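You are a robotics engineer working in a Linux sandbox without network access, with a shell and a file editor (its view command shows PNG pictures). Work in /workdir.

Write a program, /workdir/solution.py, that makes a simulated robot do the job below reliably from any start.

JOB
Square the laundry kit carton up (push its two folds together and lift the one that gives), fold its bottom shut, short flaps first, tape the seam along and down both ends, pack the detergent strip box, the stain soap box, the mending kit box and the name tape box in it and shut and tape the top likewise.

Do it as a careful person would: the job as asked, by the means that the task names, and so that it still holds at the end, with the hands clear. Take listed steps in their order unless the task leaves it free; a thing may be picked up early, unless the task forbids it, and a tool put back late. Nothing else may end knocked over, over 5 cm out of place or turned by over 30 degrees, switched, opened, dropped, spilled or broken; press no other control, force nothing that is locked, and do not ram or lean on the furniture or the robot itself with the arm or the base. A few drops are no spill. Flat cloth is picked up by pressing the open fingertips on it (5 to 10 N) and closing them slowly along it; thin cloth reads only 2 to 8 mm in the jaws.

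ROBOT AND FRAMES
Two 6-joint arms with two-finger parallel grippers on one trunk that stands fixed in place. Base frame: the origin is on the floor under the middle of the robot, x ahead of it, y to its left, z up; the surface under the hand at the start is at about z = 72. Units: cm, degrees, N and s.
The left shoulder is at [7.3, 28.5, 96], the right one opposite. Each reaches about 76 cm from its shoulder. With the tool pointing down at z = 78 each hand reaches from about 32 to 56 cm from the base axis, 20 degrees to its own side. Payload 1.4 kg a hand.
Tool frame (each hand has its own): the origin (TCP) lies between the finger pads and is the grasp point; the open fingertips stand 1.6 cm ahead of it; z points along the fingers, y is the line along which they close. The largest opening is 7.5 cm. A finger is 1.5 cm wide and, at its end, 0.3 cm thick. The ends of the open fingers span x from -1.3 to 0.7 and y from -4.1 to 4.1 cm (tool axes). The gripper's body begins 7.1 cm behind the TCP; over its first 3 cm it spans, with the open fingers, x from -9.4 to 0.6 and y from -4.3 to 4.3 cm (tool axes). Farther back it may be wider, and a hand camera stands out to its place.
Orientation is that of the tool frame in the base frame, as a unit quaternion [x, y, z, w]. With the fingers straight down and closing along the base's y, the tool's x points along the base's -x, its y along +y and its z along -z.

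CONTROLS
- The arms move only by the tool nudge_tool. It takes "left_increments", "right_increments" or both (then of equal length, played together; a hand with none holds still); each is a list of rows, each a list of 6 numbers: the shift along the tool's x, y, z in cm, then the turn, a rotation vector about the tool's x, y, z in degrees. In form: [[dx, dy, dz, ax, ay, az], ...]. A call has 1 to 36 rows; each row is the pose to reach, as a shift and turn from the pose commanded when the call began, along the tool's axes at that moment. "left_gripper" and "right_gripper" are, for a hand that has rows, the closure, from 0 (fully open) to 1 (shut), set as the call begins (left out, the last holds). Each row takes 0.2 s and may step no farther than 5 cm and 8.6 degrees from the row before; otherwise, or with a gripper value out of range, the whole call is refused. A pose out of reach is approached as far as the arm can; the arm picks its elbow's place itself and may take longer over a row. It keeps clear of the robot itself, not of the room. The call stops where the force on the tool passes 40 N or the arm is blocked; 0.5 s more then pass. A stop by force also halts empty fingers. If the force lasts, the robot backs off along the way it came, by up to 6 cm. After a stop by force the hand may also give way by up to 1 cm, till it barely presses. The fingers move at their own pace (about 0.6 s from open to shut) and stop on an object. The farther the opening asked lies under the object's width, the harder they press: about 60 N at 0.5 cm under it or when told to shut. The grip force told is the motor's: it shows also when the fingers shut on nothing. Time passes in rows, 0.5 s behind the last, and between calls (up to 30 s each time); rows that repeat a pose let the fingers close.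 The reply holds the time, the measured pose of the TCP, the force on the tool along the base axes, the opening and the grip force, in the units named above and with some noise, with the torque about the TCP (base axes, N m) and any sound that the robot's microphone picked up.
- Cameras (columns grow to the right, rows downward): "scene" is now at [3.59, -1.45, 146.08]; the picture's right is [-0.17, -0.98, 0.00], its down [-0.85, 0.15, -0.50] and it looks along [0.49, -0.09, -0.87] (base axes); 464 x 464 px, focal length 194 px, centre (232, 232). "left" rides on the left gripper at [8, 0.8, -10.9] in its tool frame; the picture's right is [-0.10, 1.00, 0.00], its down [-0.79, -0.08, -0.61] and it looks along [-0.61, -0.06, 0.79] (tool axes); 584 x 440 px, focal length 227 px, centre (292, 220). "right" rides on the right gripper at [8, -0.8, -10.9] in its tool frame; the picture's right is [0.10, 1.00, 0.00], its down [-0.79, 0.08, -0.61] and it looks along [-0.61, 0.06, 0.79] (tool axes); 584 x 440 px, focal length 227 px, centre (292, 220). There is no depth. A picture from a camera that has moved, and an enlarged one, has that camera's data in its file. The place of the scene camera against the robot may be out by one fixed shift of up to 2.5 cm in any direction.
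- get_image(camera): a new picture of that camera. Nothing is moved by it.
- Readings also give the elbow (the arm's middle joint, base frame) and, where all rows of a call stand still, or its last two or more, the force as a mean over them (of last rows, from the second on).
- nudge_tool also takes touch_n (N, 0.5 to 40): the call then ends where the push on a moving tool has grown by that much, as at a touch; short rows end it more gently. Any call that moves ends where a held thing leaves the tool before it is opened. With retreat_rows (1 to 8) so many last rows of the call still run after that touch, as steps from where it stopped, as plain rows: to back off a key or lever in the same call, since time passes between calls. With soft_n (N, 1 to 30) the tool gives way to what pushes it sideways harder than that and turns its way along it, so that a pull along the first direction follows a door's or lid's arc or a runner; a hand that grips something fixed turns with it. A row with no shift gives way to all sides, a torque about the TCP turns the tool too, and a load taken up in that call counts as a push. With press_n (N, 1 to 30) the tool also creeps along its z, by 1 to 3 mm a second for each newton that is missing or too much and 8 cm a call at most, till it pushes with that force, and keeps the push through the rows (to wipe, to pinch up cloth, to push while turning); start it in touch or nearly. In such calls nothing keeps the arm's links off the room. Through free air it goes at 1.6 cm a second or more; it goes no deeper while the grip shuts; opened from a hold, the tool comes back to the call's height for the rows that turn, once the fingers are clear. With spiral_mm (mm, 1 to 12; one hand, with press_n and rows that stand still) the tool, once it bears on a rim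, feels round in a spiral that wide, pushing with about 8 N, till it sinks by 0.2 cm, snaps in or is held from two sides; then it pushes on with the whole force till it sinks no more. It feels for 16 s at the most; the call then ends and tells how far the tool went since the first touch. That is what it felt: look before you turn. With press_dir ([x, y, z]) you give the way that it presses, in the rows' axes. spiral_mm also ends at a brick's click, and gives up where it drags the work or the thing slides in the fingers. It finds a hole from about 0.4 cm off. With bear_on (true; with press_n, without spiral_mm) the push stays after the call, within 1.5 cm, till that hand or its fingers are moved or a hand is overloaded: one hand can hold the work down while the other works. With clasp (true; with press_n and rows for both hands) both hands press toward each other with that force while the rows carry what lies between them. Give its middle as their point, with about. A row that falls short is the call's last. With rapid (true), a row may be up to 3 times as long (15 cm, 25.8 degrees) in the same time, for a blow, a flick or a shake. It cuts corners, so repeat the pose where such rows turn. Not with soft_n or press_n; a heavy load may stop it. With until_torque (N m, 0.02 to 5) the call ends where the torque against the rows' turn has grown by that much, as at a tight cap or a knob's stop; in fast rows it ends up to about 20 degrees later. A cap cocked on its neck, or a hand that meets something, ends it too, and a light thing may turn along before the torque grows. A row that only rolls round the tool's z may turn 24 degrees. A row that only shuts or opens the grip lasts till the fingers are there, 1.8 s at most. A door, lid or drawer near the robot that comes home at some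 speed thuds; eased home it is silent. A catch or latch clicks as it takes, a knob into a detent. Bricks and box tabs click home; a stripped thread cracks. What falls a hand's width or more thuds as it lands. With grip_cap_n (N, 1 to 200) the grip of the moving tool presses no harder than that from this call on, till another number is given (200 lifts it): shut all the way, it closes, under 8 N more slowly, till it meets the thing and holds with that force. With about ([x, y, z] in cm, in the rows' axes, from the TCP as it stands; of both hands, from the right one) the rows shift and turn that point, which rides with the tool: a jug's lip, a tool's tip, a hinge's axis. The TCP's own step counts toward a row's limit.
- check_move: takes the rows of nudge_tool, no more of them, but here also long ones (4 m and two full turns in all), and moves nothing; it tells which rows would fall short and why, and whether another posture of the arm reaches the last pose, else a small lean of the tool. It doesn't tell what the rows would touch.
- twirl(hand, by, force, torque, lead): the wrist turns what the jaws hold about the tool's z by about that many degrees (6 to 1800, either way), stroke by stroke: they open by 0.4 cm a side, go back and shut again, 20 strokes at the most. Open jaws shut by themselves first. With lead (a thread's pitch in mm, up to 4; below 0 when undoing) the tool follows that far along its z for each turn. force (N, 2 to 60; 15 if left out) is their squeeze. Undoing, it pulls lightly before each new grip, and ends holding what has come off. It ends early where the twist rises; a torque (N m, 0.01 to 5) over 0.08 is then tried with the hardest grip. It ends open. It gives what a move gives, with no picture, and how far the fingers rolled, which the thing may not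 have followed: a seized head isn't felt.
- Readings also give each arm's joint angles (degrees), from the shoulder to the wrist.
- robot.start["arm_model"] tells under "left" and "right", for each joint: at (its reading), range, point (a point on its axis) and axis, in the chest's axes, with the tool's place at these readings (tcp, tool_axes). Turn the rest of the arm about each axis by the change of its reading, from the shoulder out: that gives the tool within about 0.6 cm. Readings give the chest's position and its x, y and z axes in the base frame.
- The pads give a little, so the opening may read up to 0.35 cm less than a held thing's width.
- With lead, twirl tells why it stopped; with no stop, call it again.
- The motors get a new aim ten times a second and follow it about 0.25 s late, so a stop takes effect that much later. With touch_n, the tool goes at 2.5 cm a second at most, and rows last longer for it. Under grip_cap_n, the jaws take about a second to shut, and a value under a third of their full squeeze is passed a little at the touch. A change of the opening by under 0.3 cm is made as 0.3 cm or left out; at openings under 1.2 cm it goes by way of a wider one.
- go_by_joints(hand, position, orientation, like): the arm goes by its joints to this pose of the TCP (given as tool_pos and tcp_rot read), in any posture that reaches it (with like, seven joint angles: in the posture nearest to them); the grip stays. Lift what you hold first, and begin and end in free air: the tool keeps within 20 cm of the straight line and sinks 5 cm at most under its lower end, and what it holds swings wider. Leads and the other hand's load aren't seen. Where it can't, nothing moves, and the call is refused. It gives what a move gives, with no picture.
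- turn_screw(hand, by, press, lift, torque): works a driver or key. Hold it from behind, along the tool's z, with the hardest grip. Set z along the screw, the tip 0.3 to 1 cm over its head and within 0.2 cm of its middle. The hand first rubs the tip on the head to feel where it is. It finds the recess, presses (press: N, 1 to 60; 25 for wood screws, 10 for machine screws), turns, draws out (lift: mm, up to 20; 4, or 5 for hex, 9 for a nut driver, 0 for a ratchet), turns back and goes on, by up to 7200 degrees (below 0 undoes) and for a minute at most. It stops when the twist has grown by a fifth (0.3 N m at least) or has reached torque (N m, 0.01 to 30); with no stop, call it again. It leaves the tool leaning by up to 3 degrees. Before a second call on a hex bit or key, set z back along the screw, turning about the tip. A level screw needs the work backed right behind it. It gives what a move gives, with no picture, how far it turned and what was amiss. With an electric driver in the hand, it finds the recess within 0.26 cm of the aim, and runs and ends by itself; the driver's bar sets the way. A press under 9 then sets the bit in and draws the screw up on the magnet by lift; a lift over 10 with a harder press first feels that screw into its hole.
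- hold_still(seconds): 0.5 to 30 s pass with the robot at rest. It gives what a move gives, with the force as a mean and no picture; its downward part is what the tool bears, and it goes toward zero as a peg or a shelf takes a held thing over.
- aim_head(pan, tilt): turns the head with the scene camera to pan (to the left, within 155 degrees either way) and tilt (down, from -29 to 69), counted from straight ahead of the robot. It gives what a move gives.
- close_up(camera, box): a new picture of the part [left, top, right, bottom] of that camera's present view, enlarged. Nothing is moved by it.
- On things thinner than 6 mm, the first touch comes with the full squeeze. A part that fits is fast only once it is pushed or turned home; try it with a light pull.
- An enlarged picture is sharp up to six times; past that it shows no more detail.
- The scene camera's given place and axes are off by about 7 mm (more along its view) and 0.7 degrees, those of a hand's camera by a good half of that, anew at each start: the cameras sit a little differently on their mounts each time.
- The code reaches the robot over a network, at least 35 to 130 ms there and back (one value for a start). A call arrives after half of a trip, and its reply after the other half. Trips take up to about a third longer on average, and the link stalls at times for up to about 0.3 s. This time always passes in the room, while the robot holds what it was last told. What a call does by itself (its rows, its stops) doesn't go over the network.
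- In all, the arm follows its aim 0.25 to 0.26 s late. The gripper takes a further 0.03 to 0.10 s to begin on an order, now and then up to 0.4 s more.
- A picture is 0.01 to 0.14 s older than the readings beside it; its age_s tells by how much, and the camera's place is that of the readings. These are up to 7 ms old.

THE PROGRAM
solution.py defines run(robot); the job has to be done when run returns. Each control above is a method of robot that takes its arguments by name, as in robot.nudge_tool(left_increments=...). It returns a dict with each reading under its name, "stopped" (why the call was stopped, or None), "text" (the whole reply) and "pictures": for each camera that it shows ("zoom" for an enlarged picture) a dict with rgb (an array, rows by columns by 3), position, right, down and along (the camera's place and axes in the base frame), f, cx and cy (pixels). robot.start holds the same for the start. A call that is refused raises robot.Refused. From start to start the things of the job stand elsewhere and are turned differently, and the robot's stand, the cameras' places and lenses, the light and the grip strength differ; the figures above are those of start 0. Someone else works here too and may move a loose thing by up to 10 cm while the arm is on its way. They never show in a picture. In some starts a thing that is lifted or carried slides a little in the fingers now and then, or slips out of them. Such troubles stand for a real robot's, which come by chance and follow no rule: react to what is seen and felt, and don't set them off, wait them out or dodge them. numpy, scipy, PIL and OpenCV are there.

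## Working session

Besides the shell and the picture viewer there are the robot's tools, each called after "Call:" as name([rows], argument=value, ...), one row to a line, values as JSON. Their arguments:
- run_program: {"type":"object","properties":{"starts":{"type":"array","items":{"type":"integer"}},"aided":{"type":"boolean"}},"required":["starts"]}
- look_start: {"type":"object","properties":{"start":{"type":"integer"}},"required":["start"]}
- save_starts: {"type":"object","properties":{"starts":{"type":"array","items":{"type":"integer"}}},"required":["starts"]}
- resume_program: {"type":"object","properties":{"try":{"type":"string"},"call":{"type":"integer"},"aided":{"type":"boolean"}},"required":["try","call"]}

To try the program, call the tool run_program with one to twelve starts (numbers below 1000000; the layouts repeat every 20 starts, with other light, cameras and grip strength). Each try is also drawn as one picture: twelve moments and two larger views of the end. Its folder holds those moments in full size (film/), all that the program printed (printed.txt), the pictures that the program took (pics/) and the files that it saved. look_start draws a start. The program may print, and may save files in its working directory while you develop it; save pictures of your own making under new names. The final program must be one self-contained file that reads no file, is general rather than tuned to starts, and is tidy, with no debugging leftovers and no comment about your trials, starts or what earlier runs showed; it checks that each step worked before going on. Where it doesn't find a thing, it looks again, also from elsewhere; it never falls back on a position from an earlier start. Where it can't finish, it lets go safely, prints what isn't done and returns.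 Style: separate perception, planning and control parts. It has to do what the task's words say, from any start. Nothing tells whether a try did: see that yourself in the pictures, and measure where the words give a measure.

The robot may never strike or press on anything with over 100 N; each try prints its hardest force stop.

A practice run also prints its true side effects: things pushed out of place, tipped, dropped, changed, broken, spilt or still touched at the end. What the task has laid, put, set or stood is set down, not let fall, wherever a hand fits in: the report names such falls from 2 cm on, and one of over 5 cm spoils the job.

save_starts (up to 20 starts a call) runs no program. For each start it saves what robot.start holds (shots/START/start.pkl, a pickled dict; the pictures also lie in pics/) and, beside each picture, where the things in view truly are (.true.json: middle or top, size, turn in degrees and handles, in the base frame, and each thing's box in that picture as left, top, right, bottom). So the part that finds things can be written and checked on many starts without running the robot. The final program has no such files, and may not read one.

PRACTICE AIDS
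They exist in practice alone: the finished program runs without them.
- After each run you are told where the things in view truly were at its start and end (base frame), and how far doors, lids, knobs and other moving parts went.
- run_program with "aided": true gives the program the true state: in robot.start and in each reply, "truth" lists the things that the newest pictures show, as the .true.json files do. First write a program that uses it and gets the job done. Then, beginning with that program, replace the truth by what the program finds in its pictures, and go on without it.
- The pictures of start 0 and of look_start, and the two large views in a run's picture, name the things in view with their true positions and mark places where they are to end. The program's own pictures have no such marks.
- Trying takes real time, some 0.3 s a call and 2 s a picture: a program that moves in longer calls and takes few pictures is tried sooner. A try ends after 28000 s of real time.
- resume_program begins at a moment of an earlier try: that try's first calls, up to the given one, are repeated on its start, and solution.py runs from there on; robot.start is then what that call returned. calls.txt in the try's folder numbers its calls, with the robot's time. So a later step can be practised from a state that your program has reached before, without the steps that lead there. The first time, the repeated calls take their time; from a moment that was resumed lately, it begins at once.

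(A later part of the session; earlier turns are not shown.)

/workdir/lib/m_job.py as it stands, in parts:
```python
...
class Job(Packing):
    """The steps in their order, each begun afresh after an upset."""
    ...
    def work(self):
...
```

Call:
resume_program(try="094_start21", call=67, aided=true)

```text
start 21: the program ran to its end; ended at 246 s after 45 calls; force stops 0; side effects: none; picture: runs/095_start21/film.png
truly, at the start (base frame, cm): laundry kit carton middle [29.7, -7.3, 73.1], turned -92.0 degrees; detergent strip box middle [41.5, 12.1, 74.3], turned -155.0 degrees; laundry kit carton inside top [25.2, -7.2, 80.7], turned -92.0 degrees; stain soap box middle [26.6, 25.6, 74.4], turned -90.0 degrees; mending kit box middle [29.8, 14.7, 74.0], turned -103.0 degrees; name tape box middle [19.8, 24.6, 74.1], turned 100.0 degrees; laundry kit carton left wall middle [29.8, -3.8, 73.7], turned to 2.0 degrees (shut 90.0, open 0.0); laundry kit carton left top flap middle [38.3, -4.1, 73.7], turned to 0.0 degrees (shut 90.0, open 0.0); laundry kit carton front top flap middle [38.6, -7.6, 73.1], turned to 0.0 degrees (shut 90.0, open 0.0); black work board middle [30.4, -15.9, 72.4], turned -92.0 degrees; laundry kit carton back wall middle [29.2, -22.3, 74.0], turned to 178.0 degrees (shut 90.0, open 0.0); laundry kit carton left bottom flap middle [21.3, -3.6, 73.7], turned to 0.0 degrees (shut 90.0, open 0.0); laundry kit carton front bottom flap middle [20.8, -7.1, 73.1], turned to 0.0 degrees (shut 90.0, open 0.0); laundry kit carton back top flap middle [38.1, -22.6, 74.0], turned to 0.0 degrees (shut 90.0, open 0.0); laundry kit carton back bottom flap middle [20.3, -22.0, 74.0], turned to 0.0 degrees (shut 90.0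, open 0.0); carton leaflet middle [65.2, -17.9, 85.3], turned -86.0 degrees
truly, at the end (base frame, cm): laundry kit carton middle [33.8, -2.3, 85.5], turned 163.0 degrees; detergent strip box middle [41.6, 12.4, 74.3], turned -155.0 degrees; laundry kit carton inside top [31.6, -9.7, 90.0], turned 163.0 degrees; stain soap box middle [26.6, 25.6, 74.4], turned -90.0 degrees; mending kit box middle [29.8, 14.7, 74.0], turned -103.0 degrees; name tape box middle [19.8, 24.6, 74.1], turned 100.0 degrees; laundry kit carton right bottom flap middle [24.8, -7.5, 89.5], turned to 100.9 degrees (shut 90.0, open 0.0); laundry kit carton back bottom flap middle [29.6, -18.4, 94.2], turned to -19.6 degrees (shut 90.0, open 0.0); laundry kit carton left bottom flap middle [38.9, -12.1, 89.7], turned to 97.8 degrees (shut 90.0, open 0.0); laundry kit carton front bottom flap middle [34.2, -1.1, 94.2], turned to -19.2 degrees (shut 90.0, open 0.0); laundry kit carton right wall middle [21.2, -6.5, 85.5], turned to 92.2 degrees (shut 90.0, open 0.0); laundry kit carton left wall middle [42.6, -13.0, 85.5], turned to 92.2 degrees (shut 90.0, open 0.0); laundry kit carton back wall middle [29.9, -17.2, 85.5], turned to 87.8 degrees (shut 90.0, open 0.0); laundry kit carton right top flap middle [21.2, -6.5, 77.1], turned to -0.0 degrees (shut 90.0, open 0.0); laundry kit carton left top flap middle [42.6, -13.0, 77.1], turned to -0.0 degrees (shut 90.0, open 0.0); laundry kit carton front top flap middle [33.8, -2.3, 76.7], turned to -0.2 degrees (shut 90.0, open 0.0)
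truly, parts that move: laundry kit carton left wall turns from 90 (shut) to 0 (open) degrees: 2 at the start, 2 to 134.6 on the way, 92.2 at the end; laundry kit carton left top flap turns from 90 (shut) to 0 (open) degrees: 0 at the start, 0 to 0 on the way, -0 at the end; laundry kit carton front top flap turns from 90 (shut) to 0 (open) degrees: 0 at the start, -0.9 to 3.3 on the way, -0.2 at the end; laundry kit carton back wall turns from 90 (shut) to 0 (open) degrees: 178 at the start, 45.4 to 178 on the way, 87.8 at the end; laundry kit carton left bottom flap turns from 90 (shut) to 0 (open) degrees: 0 at the start, 0 to 160.5 on the way, 97.8 at the end; laundry kit carton front bottom flap turns from 90 (shut) to 0 (open) degrees: 0 at the start, -38.6 to 1.5 on the way, -19.2 at the end; laundry kit carton back top flap turns from 90 (shut) to 0 (open) degrees: 0 at the start, -0.6 to 0.9 on the way, 0.5 at the end; laundry kit carton back bottom flap turns from 90 (shut) to 0 (open) degrees: 0 at the start, -38.4 to 0 on the way, -19.6 at the end
resumed 094_start21 67 0.1
#82 179s  32,-10,86/-19 | 33,-10/-19 89,0,0,0,0 
  pair 4.0 ((80, 0), (80, 0))
#83 L p=-0.1,4.1,10.7 c=0.0,4.4,10.5 F=-2,0,-2 Bb=-12 C=-0.4,-0.4/-0  
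#84 R p=-0.2,-4.3,10.6 c=-0.0,-4.4,10.5 F=-0,1,0 C=-0.4,-0.4/-0  
#88 L p=-0.3,4.1,6.0 c=-0.0,4.4,6.0 F=2,-1,0 R p=-0.1,-4.4,6.0 c=0.0,-4.4,6.0 F=0,0,0 C=-0.4,-0.4/-0  
#89 L p=0.0,6.5,6.0 c=0.3,7.6,5.7 F=1,-2,2 R p=0.4,-6.8,5.9 c=0.1,-7.3,5.7 F=-0,2,-0 Bb=-23 Fb=-6 C=-0.6,0.1/-1  
#90 L p=0.1,7.1,5.9 c=0.3,8.4,5.4 F=0,-2,3 R p=0.1,-7.1,5.8 c=-0.2,-7.7,5.5 F=1,2,0 Bb=-26 C=-0.7,0.1/-1  
#91 L p=0.1,8.6,5.5 c=0.2,10.3,4.7 F=1,-4,3 R p=0.1,-8.5,5.6 c=-0.3,-9.6,4.9 F=0,5,1 Bb=-36 Fb=-19 C=-0.7,0.2/-1  
#92 L p=0.1,10.1,4.6 c=0.1,11.9,3.8 F=-0,-4,0 R p=0.0,-10.1,4.7 c=-0.4,-11.3,3.9 F=1,5,1 Fb=-39 C=-0.8,-0.4/-1  
#94 L p=-0.3,6.0,11.1 c=-0.0,6.5,11.0 F=-1,0,-1 R p=0.2,-6.4,11.0 c=-0.0,-6.5,11.0 F=-1,-0,-1 Bb=-20 Fb=-19 C=-0.8,-0.3/-1  
#94 202s  32,-10,86/-20 Bb=-20 Fb=-19 | 33,-10/-19 89,0,-12,0,-12 
  pair 1.4 ((85, 0), (85, 0))
#95 R p=13.8,0.8,9.6 c=13.8,0.6,9.6 F=-1,-1,-1 C=-0.8,-0.3/-1  
#96 L p=-14.3,-1.0,9.8 c=-13.8,-0.6,9.6 F=2,-1,1 C=-0.8,-0.3/-1  
#100 L p=-13.8,-0.9,5.7 c=-13.4,-0.6,5.4 F=-0,-0,0 R p=13.4,0.7,5.3 c=13.4,0.6,5.4 F=2,1,1 C=-0.8,-0.3/-1  
#101 L p=-13.5,-0.8,5.4 c=-13.0,-0.4,5.1 F=-1,1,-1 R p=13.4,0.7,5.3 c=13.4,0.6,5.5 F=1,-1,-1 C=-0.8,-0.3/-1  
#102 L p=-11.4,-0.8,5.3 c=-10.8,-0.3,5.0 F=-3,1,1 R p=11.5,0.6,5.4 c=11.2,0.6,5.5 F=2,1,1 Lb=3 Rb=7 C=-0.8,-0.3/-1  
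#103 L p=-10.5,-0.5,4.9 c=-9.0,0.2,4.5 F=-4,0,2 R p=10.5,0.6,5.2 c=9.4,0.3,4.8 F=2,-1,0 Lb=11 Rb=14 C=-0.8,-0.3/-1  
#104 L p=-10.4,-0.4,4.7 c=-8.3,0.4,4.4 F=-5,1,3 R p=10.1,0.6,5.0 c=8.6,0.0,4.4 F=2,-2,3 Lb=14 C=-0.7,-0.3/-1  
#105 L p=-8.6,-0.1,3.8 c=-6.1,1.0,3.6 F=-6,-1,2 R p=9.1,0.4,4.0 c=6.7,-0.7,3.3 F=5,1,3 Lb=25 Rb=39 C=-0.7,-0.2/-1  
#106 L p=-7.6,0.5,3.9 c=-5.7,1.2,3.7 F=-4,-0,3 R p=8.4,-0.2,3.8 c=5.9,-1.2,3.2 F=6,1,2 Lb=32 Rb=48 C=-0.7,-0.5/-2  
#107 L p=-6.6,0.4,2.5 c=-5.1,0.8,2.3 F=-4,1,1 R p=6.4,-0.3,2.3 c=4.5,-1.1,1.9 F=4,-0,3 Lb=58 Rb=66 C=-0.8,-0.6/-3  
#108 L p=-5.9,0.1,0.9 c=-4.7,0.5,0.6 F=-2,1,3 R p=5.8,-0.2,0.8 c=4.3,-0.9,0.3 F=4,-1,3 Lb=76 Rb=84 C=-0.8,-0.6/-3  
#109 L p=-10.2,2.0,-4.8 c=-11.6,3.2,-5.3 F=3,-1,1 R p=9.9,-2.4,-4.8 c=11.6,-2.4,-4.8 F=-6,0,0 Lb=160 Lw=97 Rb=163 C=-0.5,-0.8/-1  
#111 L p=-7.1,-1.1,10.6 c=-7.0,-0.6,10.6 F=1,-0,-0 R p=7.3,0.6,10.5 c=7.0,0.6,10.6 F=-0,-1,-1 Lb=98 Rb=101 C=-0.8,-0.2/3  
#111 246s  32,-10,86/-16 Lb=98 Rb=101 | 33,-10/-19 89,0,-12,0,-12
```

```bash
cd /workdir; cat > lib/x4.py <<'E'
def run(robot):
    import builtins, sys
    log = open('log.txt', 'w'); say = builtins.print; last = []
    def quiet(*a, **k):
        say(*a, file=log, flush=True); last.append(' '.join(map(str, a))[:150])
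    globals()['print'] = quiet
    try: Job(robot).work()
    finally: say('\n'.join(last[-2:]))
E
./mkj
```

```text
(no output)
```

Call:
run_program(starts=[21,24,33,37], aided=true)

```text
start 21: the program ran to its end; ended at 556 s after 197 calls; force stops 1, the hardest at 42 N; side effects: none; picture: runs/096_start21/film.png
truly, at the start (base frame, cm): laundry kit carton middle [29.7, -7.3, 73.1], turned -92.0 degrees; detergent strip box middle [41.5, 12.1, 74.3], turned -155.0 degrees; laundry kit carton inside top [25.2, -7.2, 80.7], turned -92.0 degrees; stain soap box middle [26.6, 25.6, 74.4], turned -90.0 degrees; mending kit box middle [29.8, 14.7, 74.0], turned -103.0 degrees; name tape box middle [19.8, 24.6, 74.1], turned 100.0 degrees; laundry kit carton left wall middle [29.8, -3.8, 73.7], turned to 2.0 degrees (shut 90.0, open 0.0); laundry kit carton left top flap middle [38.3, -4.1, 73.7], turned to 0.0 degrees (shut 90.0, open 0.0); laundry kit carton front top flap middle [38.6, -7.6, 73.1], turned to 0.0 degrees (shut 90.0, open 0.0); black work board middle [30.4, -15.9, 72.4], turned -92.0 degrees; laundry kit carton back wall middle [29.2, -22.3, 74.0], turned to 178.0 degrees (shut 90.0, open 0.0); laundry kit carton left bottom flap middle [21.3, -3.6, 73.7], turned to 0.0 degrees (shut 90.0, open 0.0); laundry kit carton front bottom flap middle [20.8, -7.1, 73.1], turned to 0.0 degrees (shut 90.0, open 0.0); laundry kit carton back top flap middle [38.1, -22.6, 74.0], turned to 0.0 degrees (shut 90.0, open 0.0); laundry kit carton back bottom flap middle [20.3, -22.0, 74.0], turned to 0.0 degrees (shut 90.0, open 0.0); carton leaflet middle [65.2, -17.9, 85.3], turned -86.0 degrees
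truly, at the end (base frame, cm): laundry kit carton middle [37.6, -16.4, 73.1], turned -95.0 degrees; detergent strip box middle [42.2, 14.2, 74.3], turned -161.0 degrees; laundry kit carton inside top [33.2, -16.0, 80.7], turned -95.0 degrees; stain soap box middle [26.6, 25.6, 74.4], turned -90.0 degrees; mending kit box middle [29.8, 14.7, 74.0], turned -103.0 degrees; name tape box middle [19.8, 24.6, 74.1], turned 100.0 degrees; laundry kit carton back bottom flap middle [27.7, -29.0, 80.2], turned to 0.1 degrees (shut 90.0, open 0.0); laundry kit carton back wall middle [36.5, -29.7, 80.2], turned to 153.3 degrees (shut 90.0, open 0.0); laundry kit carton right bottom flap middle [27.7, -33.4, 76.5], turned to -0.0 degrees (shut 90.0, open 0.0); laundry kit carton back top flap middle [45.4, -30.4, 80.2], turned to 0.1 degrees (shut 90.0, open 0.0); laundry kit carton left bottom flap middle [29.5, -11.3, 76.8], turned to 0.0 degrees (shut 90.0, open 0.0); laundry kit carton front bottom flap middle [28.8, -15.7, 73.1], turned to 0.4 degrees (shut 90.0, open 0.0); laundry kit carton left wall middle [38.0, -12.0, 76.8], turned to 26.7 degrees (shut 90.0, open 0.0); black work board middle [30.4, -15.9, 72.4], turned -92.0 degrees; red tape gun middle [29.7, -48.8, 75.8], turned -2.0 degrees; laundry kit carton left top flap middle [46.4, -12.7, 76.8], turned to 0.0 degrees (shut 90.0, open 0.0)
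truly, parts that move: laundry kit carton left wall turns from 90 (shut) to 0 (open) degrees: 2 at the start, 2 to 94.2 on the way, 26.7 at the end; laundry kit carton left top flap turns from 90 (shut) to 0 (open) degrees: 0 at the start, 0 to 0 on the way, 0 at the end; laundry kit carton front top flap turns from 90 (shut) to 0 (open) degrees: 0 at the start, 0 to 0.2 on the way, 0.2 at the end; laundry kit carton back wall turns from 90 (shut) to 0 (open) degrees: 178 at the start, 85.8 to 178 on the way, 153.3 at the end; laundry kit carton left bottom flap turns from 90 (shut) to 0 (open) degrees: 0 at the start, 0 to 0 on the way, 0 at the end; laundry kit carton front bottom flap turns from 90 (shut) to 0 (open) degrees: 0 at the start, 0 to 0.5 on the way, 0.4 at the end; laundry kit carton back top flap turns from 90 (shut) to 0 (open) degrees: 0 at the start, 0 to 0.1 on the way, 0.1 at the end; laundry kit carton back bottom flap turns from 90 (shut) to 0 (open) degrees: 0 at the start, 0 to 0.1 on the way, 0.1 at the end
#196 553s square Lw=27 | 38,-22/86 26,0,0,0,0 
Stopped: the carton is not squared up. Not done: square the carton up; stand it on its top flaps; fold the bottom shut; tape the bottom; turn the cart

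start 24: the program ran to its end; ended at 466 s after 239 calls; force stops 0; side effects: none; picture: runs/096_start24/film.png
truly, at the start (base frame, cm): laundry kit carton middle [39.4, -11.1, 73.1], turned -87.0 degrees; detergent strip box middle [50.8, 8.8, 74.3], turned 100.0 degrees; laundry kit carton inside top [35.0, -11.3, 80.7], turned -87.0 degrees; stain soap box middle [48.2, 23.4, 74.4], turned -94.0 degrees; mending kit box middle [31.5, 13.5, 74.0], turned 153.0 degrees; name tape box middle [29.4, 22.9, 74.1], turned 175.0 degrees; laundry kit carton left bottom flap middle [30.8, -7.9, 73.7], turned to 0.0 degrees (shut 90.0, open 0.0); laundry kit carton front bottom flap middle [30.6, -11.5, 73.1], turned to 0.0 degrees (shut 90.0, open 0.0); laundry kit carton left wall middle [39.3, -7.6, 73.7], turned to 2.0 degrees (shut 90.0, open 0.0); laundry kit carton back bottom flap middle [31.2, -26.4, 74.0], turned to 0.0 degrees (shut 90.0, open 0.0); black work board middle [40.8, -19.5, 72.4], turned -87.0 degrees; laundry kit carton back wall middle [40.1, -26.0, 74.0], turned to 178.0 degrees (shut 90.0, open 0.0); laundry kit carton left top flap middle [47.8, -7.2, 73.7], turned to 0.0 degrees (shut 90.0, open 0.0); laundry kit carton front top flap middle [48.3, -10.7, 73.1], turned to 0.0 degrees (shut 90.0, open 0.0); laundry kit carton right wall middle [40.2, -29.6, 73.3], turned to 2.0 degrees (shut 90.0, open 0.0); laundry kit carton back top flap middle [49.0, -25.7, 74.0], turned to 0.0 degrees (shut 90.0, open 0.0)
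truly, at the end (base frame, cm): laundry kit carton middle [39.1, -2.7, 85.5], turned 163.0 degrees; detergent strip box middle [50.8, 8.9, 74.3], turned 100.0 degrees; stain soap box middle [48.2, 23.5, 74.4], turned -94.0 degrees; mending kit box middle [31.6, 13.5, 74.0], turned 153.0 degrees; name tape box middle [29.4, 22.9, 74.1], turned 175.0 degrees; laundry kit carton front bottom flap middle [38.2, -5.6, 92.9], turned to 53.0 degrees (shut 90.0, open 0.0); laundry kit carton right bottom flap middle [29.4, -7.8, 89.8], turned to 95.8 degrees (shut 90.0, open 0.0); laundry kit carton back bottom flap middle [34.8, -14.2, 92.9], turned to 53.5 degrees (shut 90.0, open 0.0); laundry kit carton right wall middle [25.8, -6.6, 85.5], turned to 87.5 degrees (shut 90.0, open 0.0); laundry kit carton left bottom flap middle [43.6, -12.0, 89.5], turned to 100.9 degrees (shut 90.0, open 0.0); laundry kit carton back wall middle [33.9, -17.1, 85.5], turned to 92.5 degrees (shut 90.0, open 0.0); laundry kit carton left wall middle [47.1, -13.3, 85.5], turned to 87.5 degrees (shut 90.0, open 0.0); laundry kit carton front top flap middle [39.0, -2.8, 76.7], turned to 2.0 degrees (shut 90.0, open 0.0); laundry kit carton right top flap middle [25.8, -6.6, 77.1], turned to 0.0 degrees (shut 90.0, open 0.0); laundry kit carton back top flap middle [33.9, -17.2, 76.7], turned to -0.9 degrees (shut 90.0, open 0.0); laundry kit carton left top flap middle [47.1, -13.3, 77.1], turned to 0.0 degrees (shut 90.0, open 0.0)
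truly, parts that move: laundry kit carton left bottom flap turns from 90 (shut) to 0 (open) degrees: 0 at the start, 0 to 165.8 on the way, 100.9 at the end; laundry kit carton front bottom flap turns from 90 (shut) to 0 (open) degrees: 0 at the start, -39 to 90.5 on the way, 53 at the end; laundry kit carton left wall turns from 90 (shut) to 0 (open) degrees: 2 at the start, 2 to 134.9 on the way, 87.5 at the end; laundry kit carton back bottom flap turns from 90 (shut) to 0 (open) degrees: 0 at the start, -41.4 to 90.7 on the way, 53.5 at the end; laundry kit carton back wall turns from 90 (shut) to 0 (open) degrees: 178 at the start, 45.1 to 178 on the way, 92.5 at the end; laundry kit carton left top flap turns from 90 (shut) to 0 (open) degrees: 0 at the start, 0 to 0 on the way, 0 at the end; laundry kit carton front top flap turns from 90 (shut) to 0 (open) degrees: 0 at the start, 0 to 3.7 on the way, 2 at the end; laundry kit carton right wall turns from 90 (shut) to 0 (open) degrees: 2 at the start, 2 to 134.9 on the way, 87.5 at the end
#238 462s <lambd 36,-10,86/-18 Bb=54 Fb=53 Lb=101 Lw=88 Rb=96 | 36,-10/-18 92,-7,53,95,53 
Stopped: the flaps do not fold shut. Not done: fold the bottom shut; tape the bottom; turn the carton over; pack the four boxes; fold the top shut; ta

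start 33: the program ran to its end; ended at 465 s after 226 calls; force stops 0; side effects: none; picture: runs/096_start33/film.png
truly, at the start (base frame, cm): laundry kit carton middle [34.1, -8.1, 73.1], turned -91.0 degrees; detergent strip box middle [50.5, 15.6, 74.3], turned 104.0 degrees; laundry kit carton inside top [29.7, -8.0, 80.7], turned -91.0 degrees; stain soap box middle [33.7, 25.9, 74.4], turned -167.0 degrees; mending kit box middle [30.7, 14.5, 74.0], turned -88.0 degrees; name tape box middle [23.3, 16.7, 74.1], turned -94.0 degrees; black work board middle [34.9, -16.6, 72.4], turned -91.0 degrees; laundry kit carton back wall middle [33.8, -23.1, 74.0], turned to 178.0 degrees (shut 90.0, open 0.0); laundry kit carton left wall middle [34.2, -4.6, 73.7], turned to 2.0 degrees (shut 90.0, open 0.0); laundry kit carton front top flap middle [43.0, -8.3, 73.1], turned to 0.0 degrees (shut 90.0, open 0.0); laundry kit carton back top flap middle [42.7, -23.3, 74.0], turned to 0.0 degrees (shut 90.0, open 0.0); laundry kit carton left top flap middle [42.7, -4.8, 73.7], turned to 0.0 degrees (shut 90.0, open 0.0); laundry kit carton front bottom flap middle [25.3, -7.9, 73.1], turned to 0.0 degrees (shut 90.0, open 0.0); laundry kit carton back bottom flap middle [24.9, -22.9, 74.0], turned to 0.0 degrees (shut 90.0, open 0.0); laundry kit carton left bottom flap middle [25.7, -4.4, 73.7], turned to 0.0 degrees (shut 90.0, open 0.0); carton leaflet middle [64.6, -16.3, 85.3], turned -90.0 degrees
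truly, at the end (base frame, cm): laundry kit carton middle [37.0, -2.9, 85.5], turned 166.0 degrees; detergent strip box middle [50.5, 15.6, 74.3], turned 104.0 degrees; laundry kit carton inside top [35.1, -10.4, 90.0], turned 166.0 degrees; stain soap box middle [33.7, 25.9, 74.4], turned -167.0 degrees; mending kit box middle [30.7, 14.5, 74.0], turned -88.0 degrees; name tape box middle [23.3, 16.7, 74.1], turned -94.0 degrees; laundry kit carton back bottom flap middle [33.3, -14.7, 92.9], turned to 53.5 degrees (shut 90.0, open 0.0); laundry kit carton front bottom flap middle [36.2, -5.9, 92.9], turned to 53.4 degrees (shut 90.0, open 0.0); laundry kit carton back wall middle [32.6, -17.6, 85.5], turned to 92.6 degrees (shut 90.0, open 0.0); laundry kit carton right bottom flap middle [27.6, -8.6, 89.7], turned to 97.9 degrees (shut 90.0, open 0.0); laundry kit carton left bottom flap middle [42.0, -12.0, 89.5], turned to 101.3 degrees (shut 90.0, open 0.0); laundry kit carton right wall middle [23.9, -7.5, 85.5], turned to 87.4 degrees (shut 90.0, open 0.0); laundry kit carton front top flap middle [37.0, -3.0, 76.7], turned to 0.8 degrees (shut 90.0, open 0.0); laundry kit carton back top flap middle [32.6, -17.6, 76.7], turned to 1.2 degrees (shut 90.0, open 0.0); laundry kit carton right top flap middle [23.9, -7.5, 77.1], turned to -0.0 degrees (shut 90.0, open 0.0); laundry kit carton left top flap middle [45.6, -13.1, 77.1], turned to 0.0 degrees (shut 90.0, open 0.0)
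truly, parts that move: laundry kit carton back wall turns from 90 (shut) to 0 (open) degrees: 178 at the start, 45.4 to 178 on the way, 92.6 at the end; laundry kit carton left wall turns from 90 (shut) to 0 (open) degrees: 2 at the start, 2 to 134.6 on the way, 87.4 at the end; laundry kit carton front top flap turns from 90 (shut) to 0 (open) degrees: 0 at the start, -0.6 to 1.2 on the way, 0.8 at the end; laundry kit carton back top flap turns from 90 (shut) to 0 (open) degrees: 0 at the start, -0.1 to 1.3 on the way, 1.2 at the end; laundry kit carton left top flap turns from 90 (shut) to 0 (open) degrees: 0 at the start, 0 to 0 on the way, 0 at the end; laundry kit carton front bottom flap turns from 90 (shut) to 0 (open) degrees: 0 at the start, -37.7 to 90.6 on the way, 53.4 at the end; laundry kit carton back bottom flap turns from 90 (shut) to 0 (open) degrees: 0 at the start, -41.6 to 90.7 on the way, 53.5 at the end; laundry kit carton left bottom flap turns from 90 (shut) to 0 (open) degrees: 0 at the start, 0 to 166.6 on the way, 101.3 at the end
#225 462s <lambd 35,-10,86/-15 Bb=54 Fb=53 Lb=101 Lw=87 Rb=98 | 35,-11/-15 92,6,53,23,53 
Stopped: the flaps do not fold shut. Not done: fold the bottom shut; tape the bottom; turn the carton over; pack the four boxes; fold the top shut; ta

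start 37: the program ran to its end; ended at 581 s after 202 calls; force stops 7, the hardest at 52 N; side effects: none; picture: runs/096_start37/film.png
truly, at the start (base frame, cm): laundry kit carton middle [33.6, 5.5, 73.1], turned -89.0 degrees; detergent strip box middle [47.8, 25.0, 74.3], turned 145.0 degrees; laundry kit carton inside top [29.1, 5.4, 80.7], turned -89.0 degrees; stain soap box middle [36.9, 30.1, 74.4], turned -92.0 degrees; mending kit box middle [29.0, 27.9, 74.0], turned -86.0 degrees; name tape box middle [23.6, 39.0, 74.1], turned 78.0 degrees; laundry kit carton back bottom flap middle [25.0, -9.7, 74.0], turned to 0.0 degrees (shut 90.0, open 0.0); laundry kit carton front bottom flap middle [24.7, 5.3, 73.1], turned to 0.0 degrees (shut 90.0, open 0.0); laundry kit carton back wall middle [33.9, -9.5, 74.0], turned to 178.0 degrees (shut 90.0, open 0.0); black work board middle [34.8, -3.0, 72.4], turned -89.0 degrees; laundry kit carton left bottom flap middle [25.0, 8.8, 73.7], turned to 0.0 degrees (shut 90.0, open 0.0); laundry kit carton left wall middle [33.5, 9.0, 73.7], turned to 2.0 degrees (shut 90.0, open 0.0); laundry kit carton back top flap middle [42.8, -9.3, 74.0], turned to 0.0 degrees (shut 90.0, open 0.0); laundry kit carton front top flap middle [42.4, 5.7, 73.1], turned to 0.0 degrees (shut 90.0, open 0.0); laundry kit carton left top flap middle [42.0, 9.2, 73.7], turned to 0.0 degrees (shut 90.0, open 0.0); red tape gun middle [35.9, -35.9, 75.8], turned 1.0 degrees
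truly, at the end (base frame, cm): laundry kit carton middle [39.6, 12.3, 73.1], turned -81.0 degrees; detergent strip box middle [49.3, 28.1, 74.3], turned 170.0 degrees; laundry kit carton inside top [35.2, 11.5, 80.7], turned -81.0 degrees; stain soap box middle [36.7, 32.0, 74.4], turned -88.0 degrees; mending kit box middle [29.0, 27.9, 74.0], turned -86.0 degrees; name tape box middle [23.6, 39.0, 74.1], turned 78.0 degrees; laundry kit carton back bottom flap middle [33.2, -3.5, 77.1], turned to 0.0 degrees (shut 90.0, open 0.0); laundry kit carton left bottom flap middle [30.6, 14.6, 75.3], turned to 0.0 degrees (shut 90.0, open 0.0); laundry kit carton right bottom flap middle [34.2, -7.2, 74.9], turned to -0.0 degrees (shut 90.0, open 0.0); laundry kit carton back wall middle [42.0, -2.1, 77.1], turned to 165.9 degrees (shut 90.0, open 0.0); laundry kit carton right wall middle [42.6, -5.8, 74.9], turned to 14.1 degrees (shut 90.0, open 0.0); laundry kit carton front bottom flap middle [30.8, 10.8, 73.1], turned to 0.6 degrees (shut 90.0, open 0.0); black work board middle [34.8, -3.0, 72.4], turned -89.0 degrees; laundry kit carton left wall middle [39.0, 16.0, 75.3], turned to 14.1 degrees (shut 90.0, open 0.0); laundry kit carton back top flap middle [50.7, -0.6, 77.1], turned to 0.0 degrees (shut 90.0, open 0.0); laundry kit carton right top flap middle [51.0, -4.4, 74.9], turned to -0.0 degrees (shut 90.0, open 0.0)
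truly, parts that move: laundry kit carton back bottom flap turns from 90 (shut) to 0 (open) degrees: 0 at the start, 0 to 0 on the way, 0 at the end; laundry kit carton front bottom flap turns from 90 (shut) to 0 (open) degrees: 0 at the start, 0 to 0.7 on the way, 0.6 at the end; laundry kit carton back wall turns from 90 (shut) to 0 (open) degrees: 178 at the start, 104.5 to 178 on the way, 165.9 at the end; laundry kit carton left bottom flap turns from 90 (shut) to 0 (open) degrees: 0 at the start, 0 to 0 on the way, 0 at the end; laundry kit carton left wall turns from 90 (shut) to 0 (open) degrees: 2 at the start, 2 to 75.5 on the way, 14.1 at the end; laundry kit carton back top flap turns from 90 (shut) to 0 (open) degrees: 0 at the start, 0 to 0 on the way, 0 at the end; laundry kit carton front top flap turns from 90 (shut) to 0 (open) degrees: 0 at the start, 0 to 0.9 on the way, 0.3 at the end; laundry kit carton left top flap turns from 90 (shut) to 0 (open) degrees: 0 at the start, 0 to 1.4 on the way, 0.6 at the end
#201 578s square Lw=14 | 40,5/-81 12,0,0,0,0 
Stopped: the carton is not squared up. Not done: square the carton up; stand it on its top flaps; fold the bottom shut; tape the bottom; turn the cart
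```

```bash
cd /workdir; ls; ls runs | tail -8; wc -l lib/*.py; for s in 21 37; do echo "== $s"; cut -c1-220 runs/096_start$s/log.txt | head -60; done
```

```text
cam.pkl
dev
dry.py
ed.py
lib
lib_bak10
mk
mk.sh
mkj
mont.py
off.py
pics
runs
sh.py
shots
solution.py
start0
t.py
t_az.py
t_cam.py
t_cam2.py
t_cam3.py
t_first.py
t_gun.py
t_spot.py
t_things.py
v
093_start37
094_start21
094_start24
095_start21
096_start21
096_start24
096_start33
096_start37
   247 lib/a_geo.py
   131 lib/b_shapes.py
   313 lib/c_see.py
   140 lib/d_room.py
   139 lib/dbg.py
   183 lib/e_ctl.py
   316 lib/f_cell.py
   127 lib/g_square.py
   210 lib/h_turn.py
   141 lib/i_flaps.py
   140 lib/j_tape.py
   204 lib/k_pack.py
    97 lib/m_job.py
    26 lib/x1.py
     9 lib/x2.py
     6 lib/x3.py
     8 lib/x4.py
  2437 total
== 21
#25 70s begin | 30,-14/89 2,0,0,0,0 
  plan raise_fold right -1.3 (0, 15)
#196 553s square Lw=27 | 38,-22/86 26,0,0,0,0 
Stopped: the carton is not squared up. Not done: square the carton up; stand it on its top flaps; fold the bottom shut; tape the bottom; turn the carton over; pack the four boxes; fold the top shut; tape the top; put the
== 37
#23 51s begin | 33,-2/-89 2,0,0,0,0 
#38 L p=37.9,17.4,72.8 c=37.9,17.4,72.8 F=-1,3,5 R p=37.9,-12.5,86.7 c=37.9,-12.5,86.7 F=-0,-3,0 Lw=61  STOP in row 7 (left hand): the force on the tool passed its limit a
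#63 L p=37.0,21.6,72.8 c=37.0,21.6,72.8 F=-0,3,5 R p=39.4,-8.0,87.0 c=39.4,-8.0,87.0 F=-0,-4,0 Lw=60  STOP in row 8 (left hand): the force on the tool passed its limit a
#88 L p=36.8,21.8,72.8 c=36.8,21.8,72.8 F=-0,1,3 R p=40.0,-7.4,87.2 c=40.0,-7.4,87.2 F=-1,-2,1 Lw=62  STOP in row 7 (left hand): the force on the tool passed its limit a
#113 L p=36.8,21.9,72.8 c=36.8,21.9,72.8 F=1,3,7 R p=40.4,-7.5,87.1 c=40.4,-7.5,87.1 F=-1,-4,-0 Lw=61  STOP in row 7 (left hand): the force on the tool passed its limit a
#115 L p=35.0,39.0,85.1 c=35.0,39.0,85.1 F=-0,-1,1 Lw=24  STOP in row 13 (left hand): the arm was blocked (forearm on somethi
#138 L p=37.0,22.4,72.8 c=37.0,22.4,72.8 F=-2,2,6 R p=40.8,-6.9,87.1 c=40.8,-6.9,87.1 F=-0,-2,0 Lw=62  STOP in row 7 (left hand): the force on the tool passed its limit a
#163 L p=37.0,22.4,72.8 c=37.0,22.4,72.8 F=-0,1,3 R p=41.4,-6.7,87.1 c=41.4,-6.7,87.1 F=-1,-2,1 Lw=62  STOP in row 7 (left hand): the force on the tool passed its limit a
#188 L p=36.9,22.8,72.8 c=36.9,22.8,72.8 F=-0,3,7 R p=42.0,-5.8,87.4 c=42.0,-5.8,87.4 F=-1,-3,-0 Lw=64  STOP in row 7 (left hand): the force on the tool passed its limit a
#201 578s square Lw=14 | 40,5/-81 12,0,0,0,0 
Stopped: the carton is not squared up. Not done: square the carton up; stand it on its top flaps; fold the bottom shut; tape the bottom; turn the carton over; pack the four boxes; fold the top shut; tape the top; put the
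```

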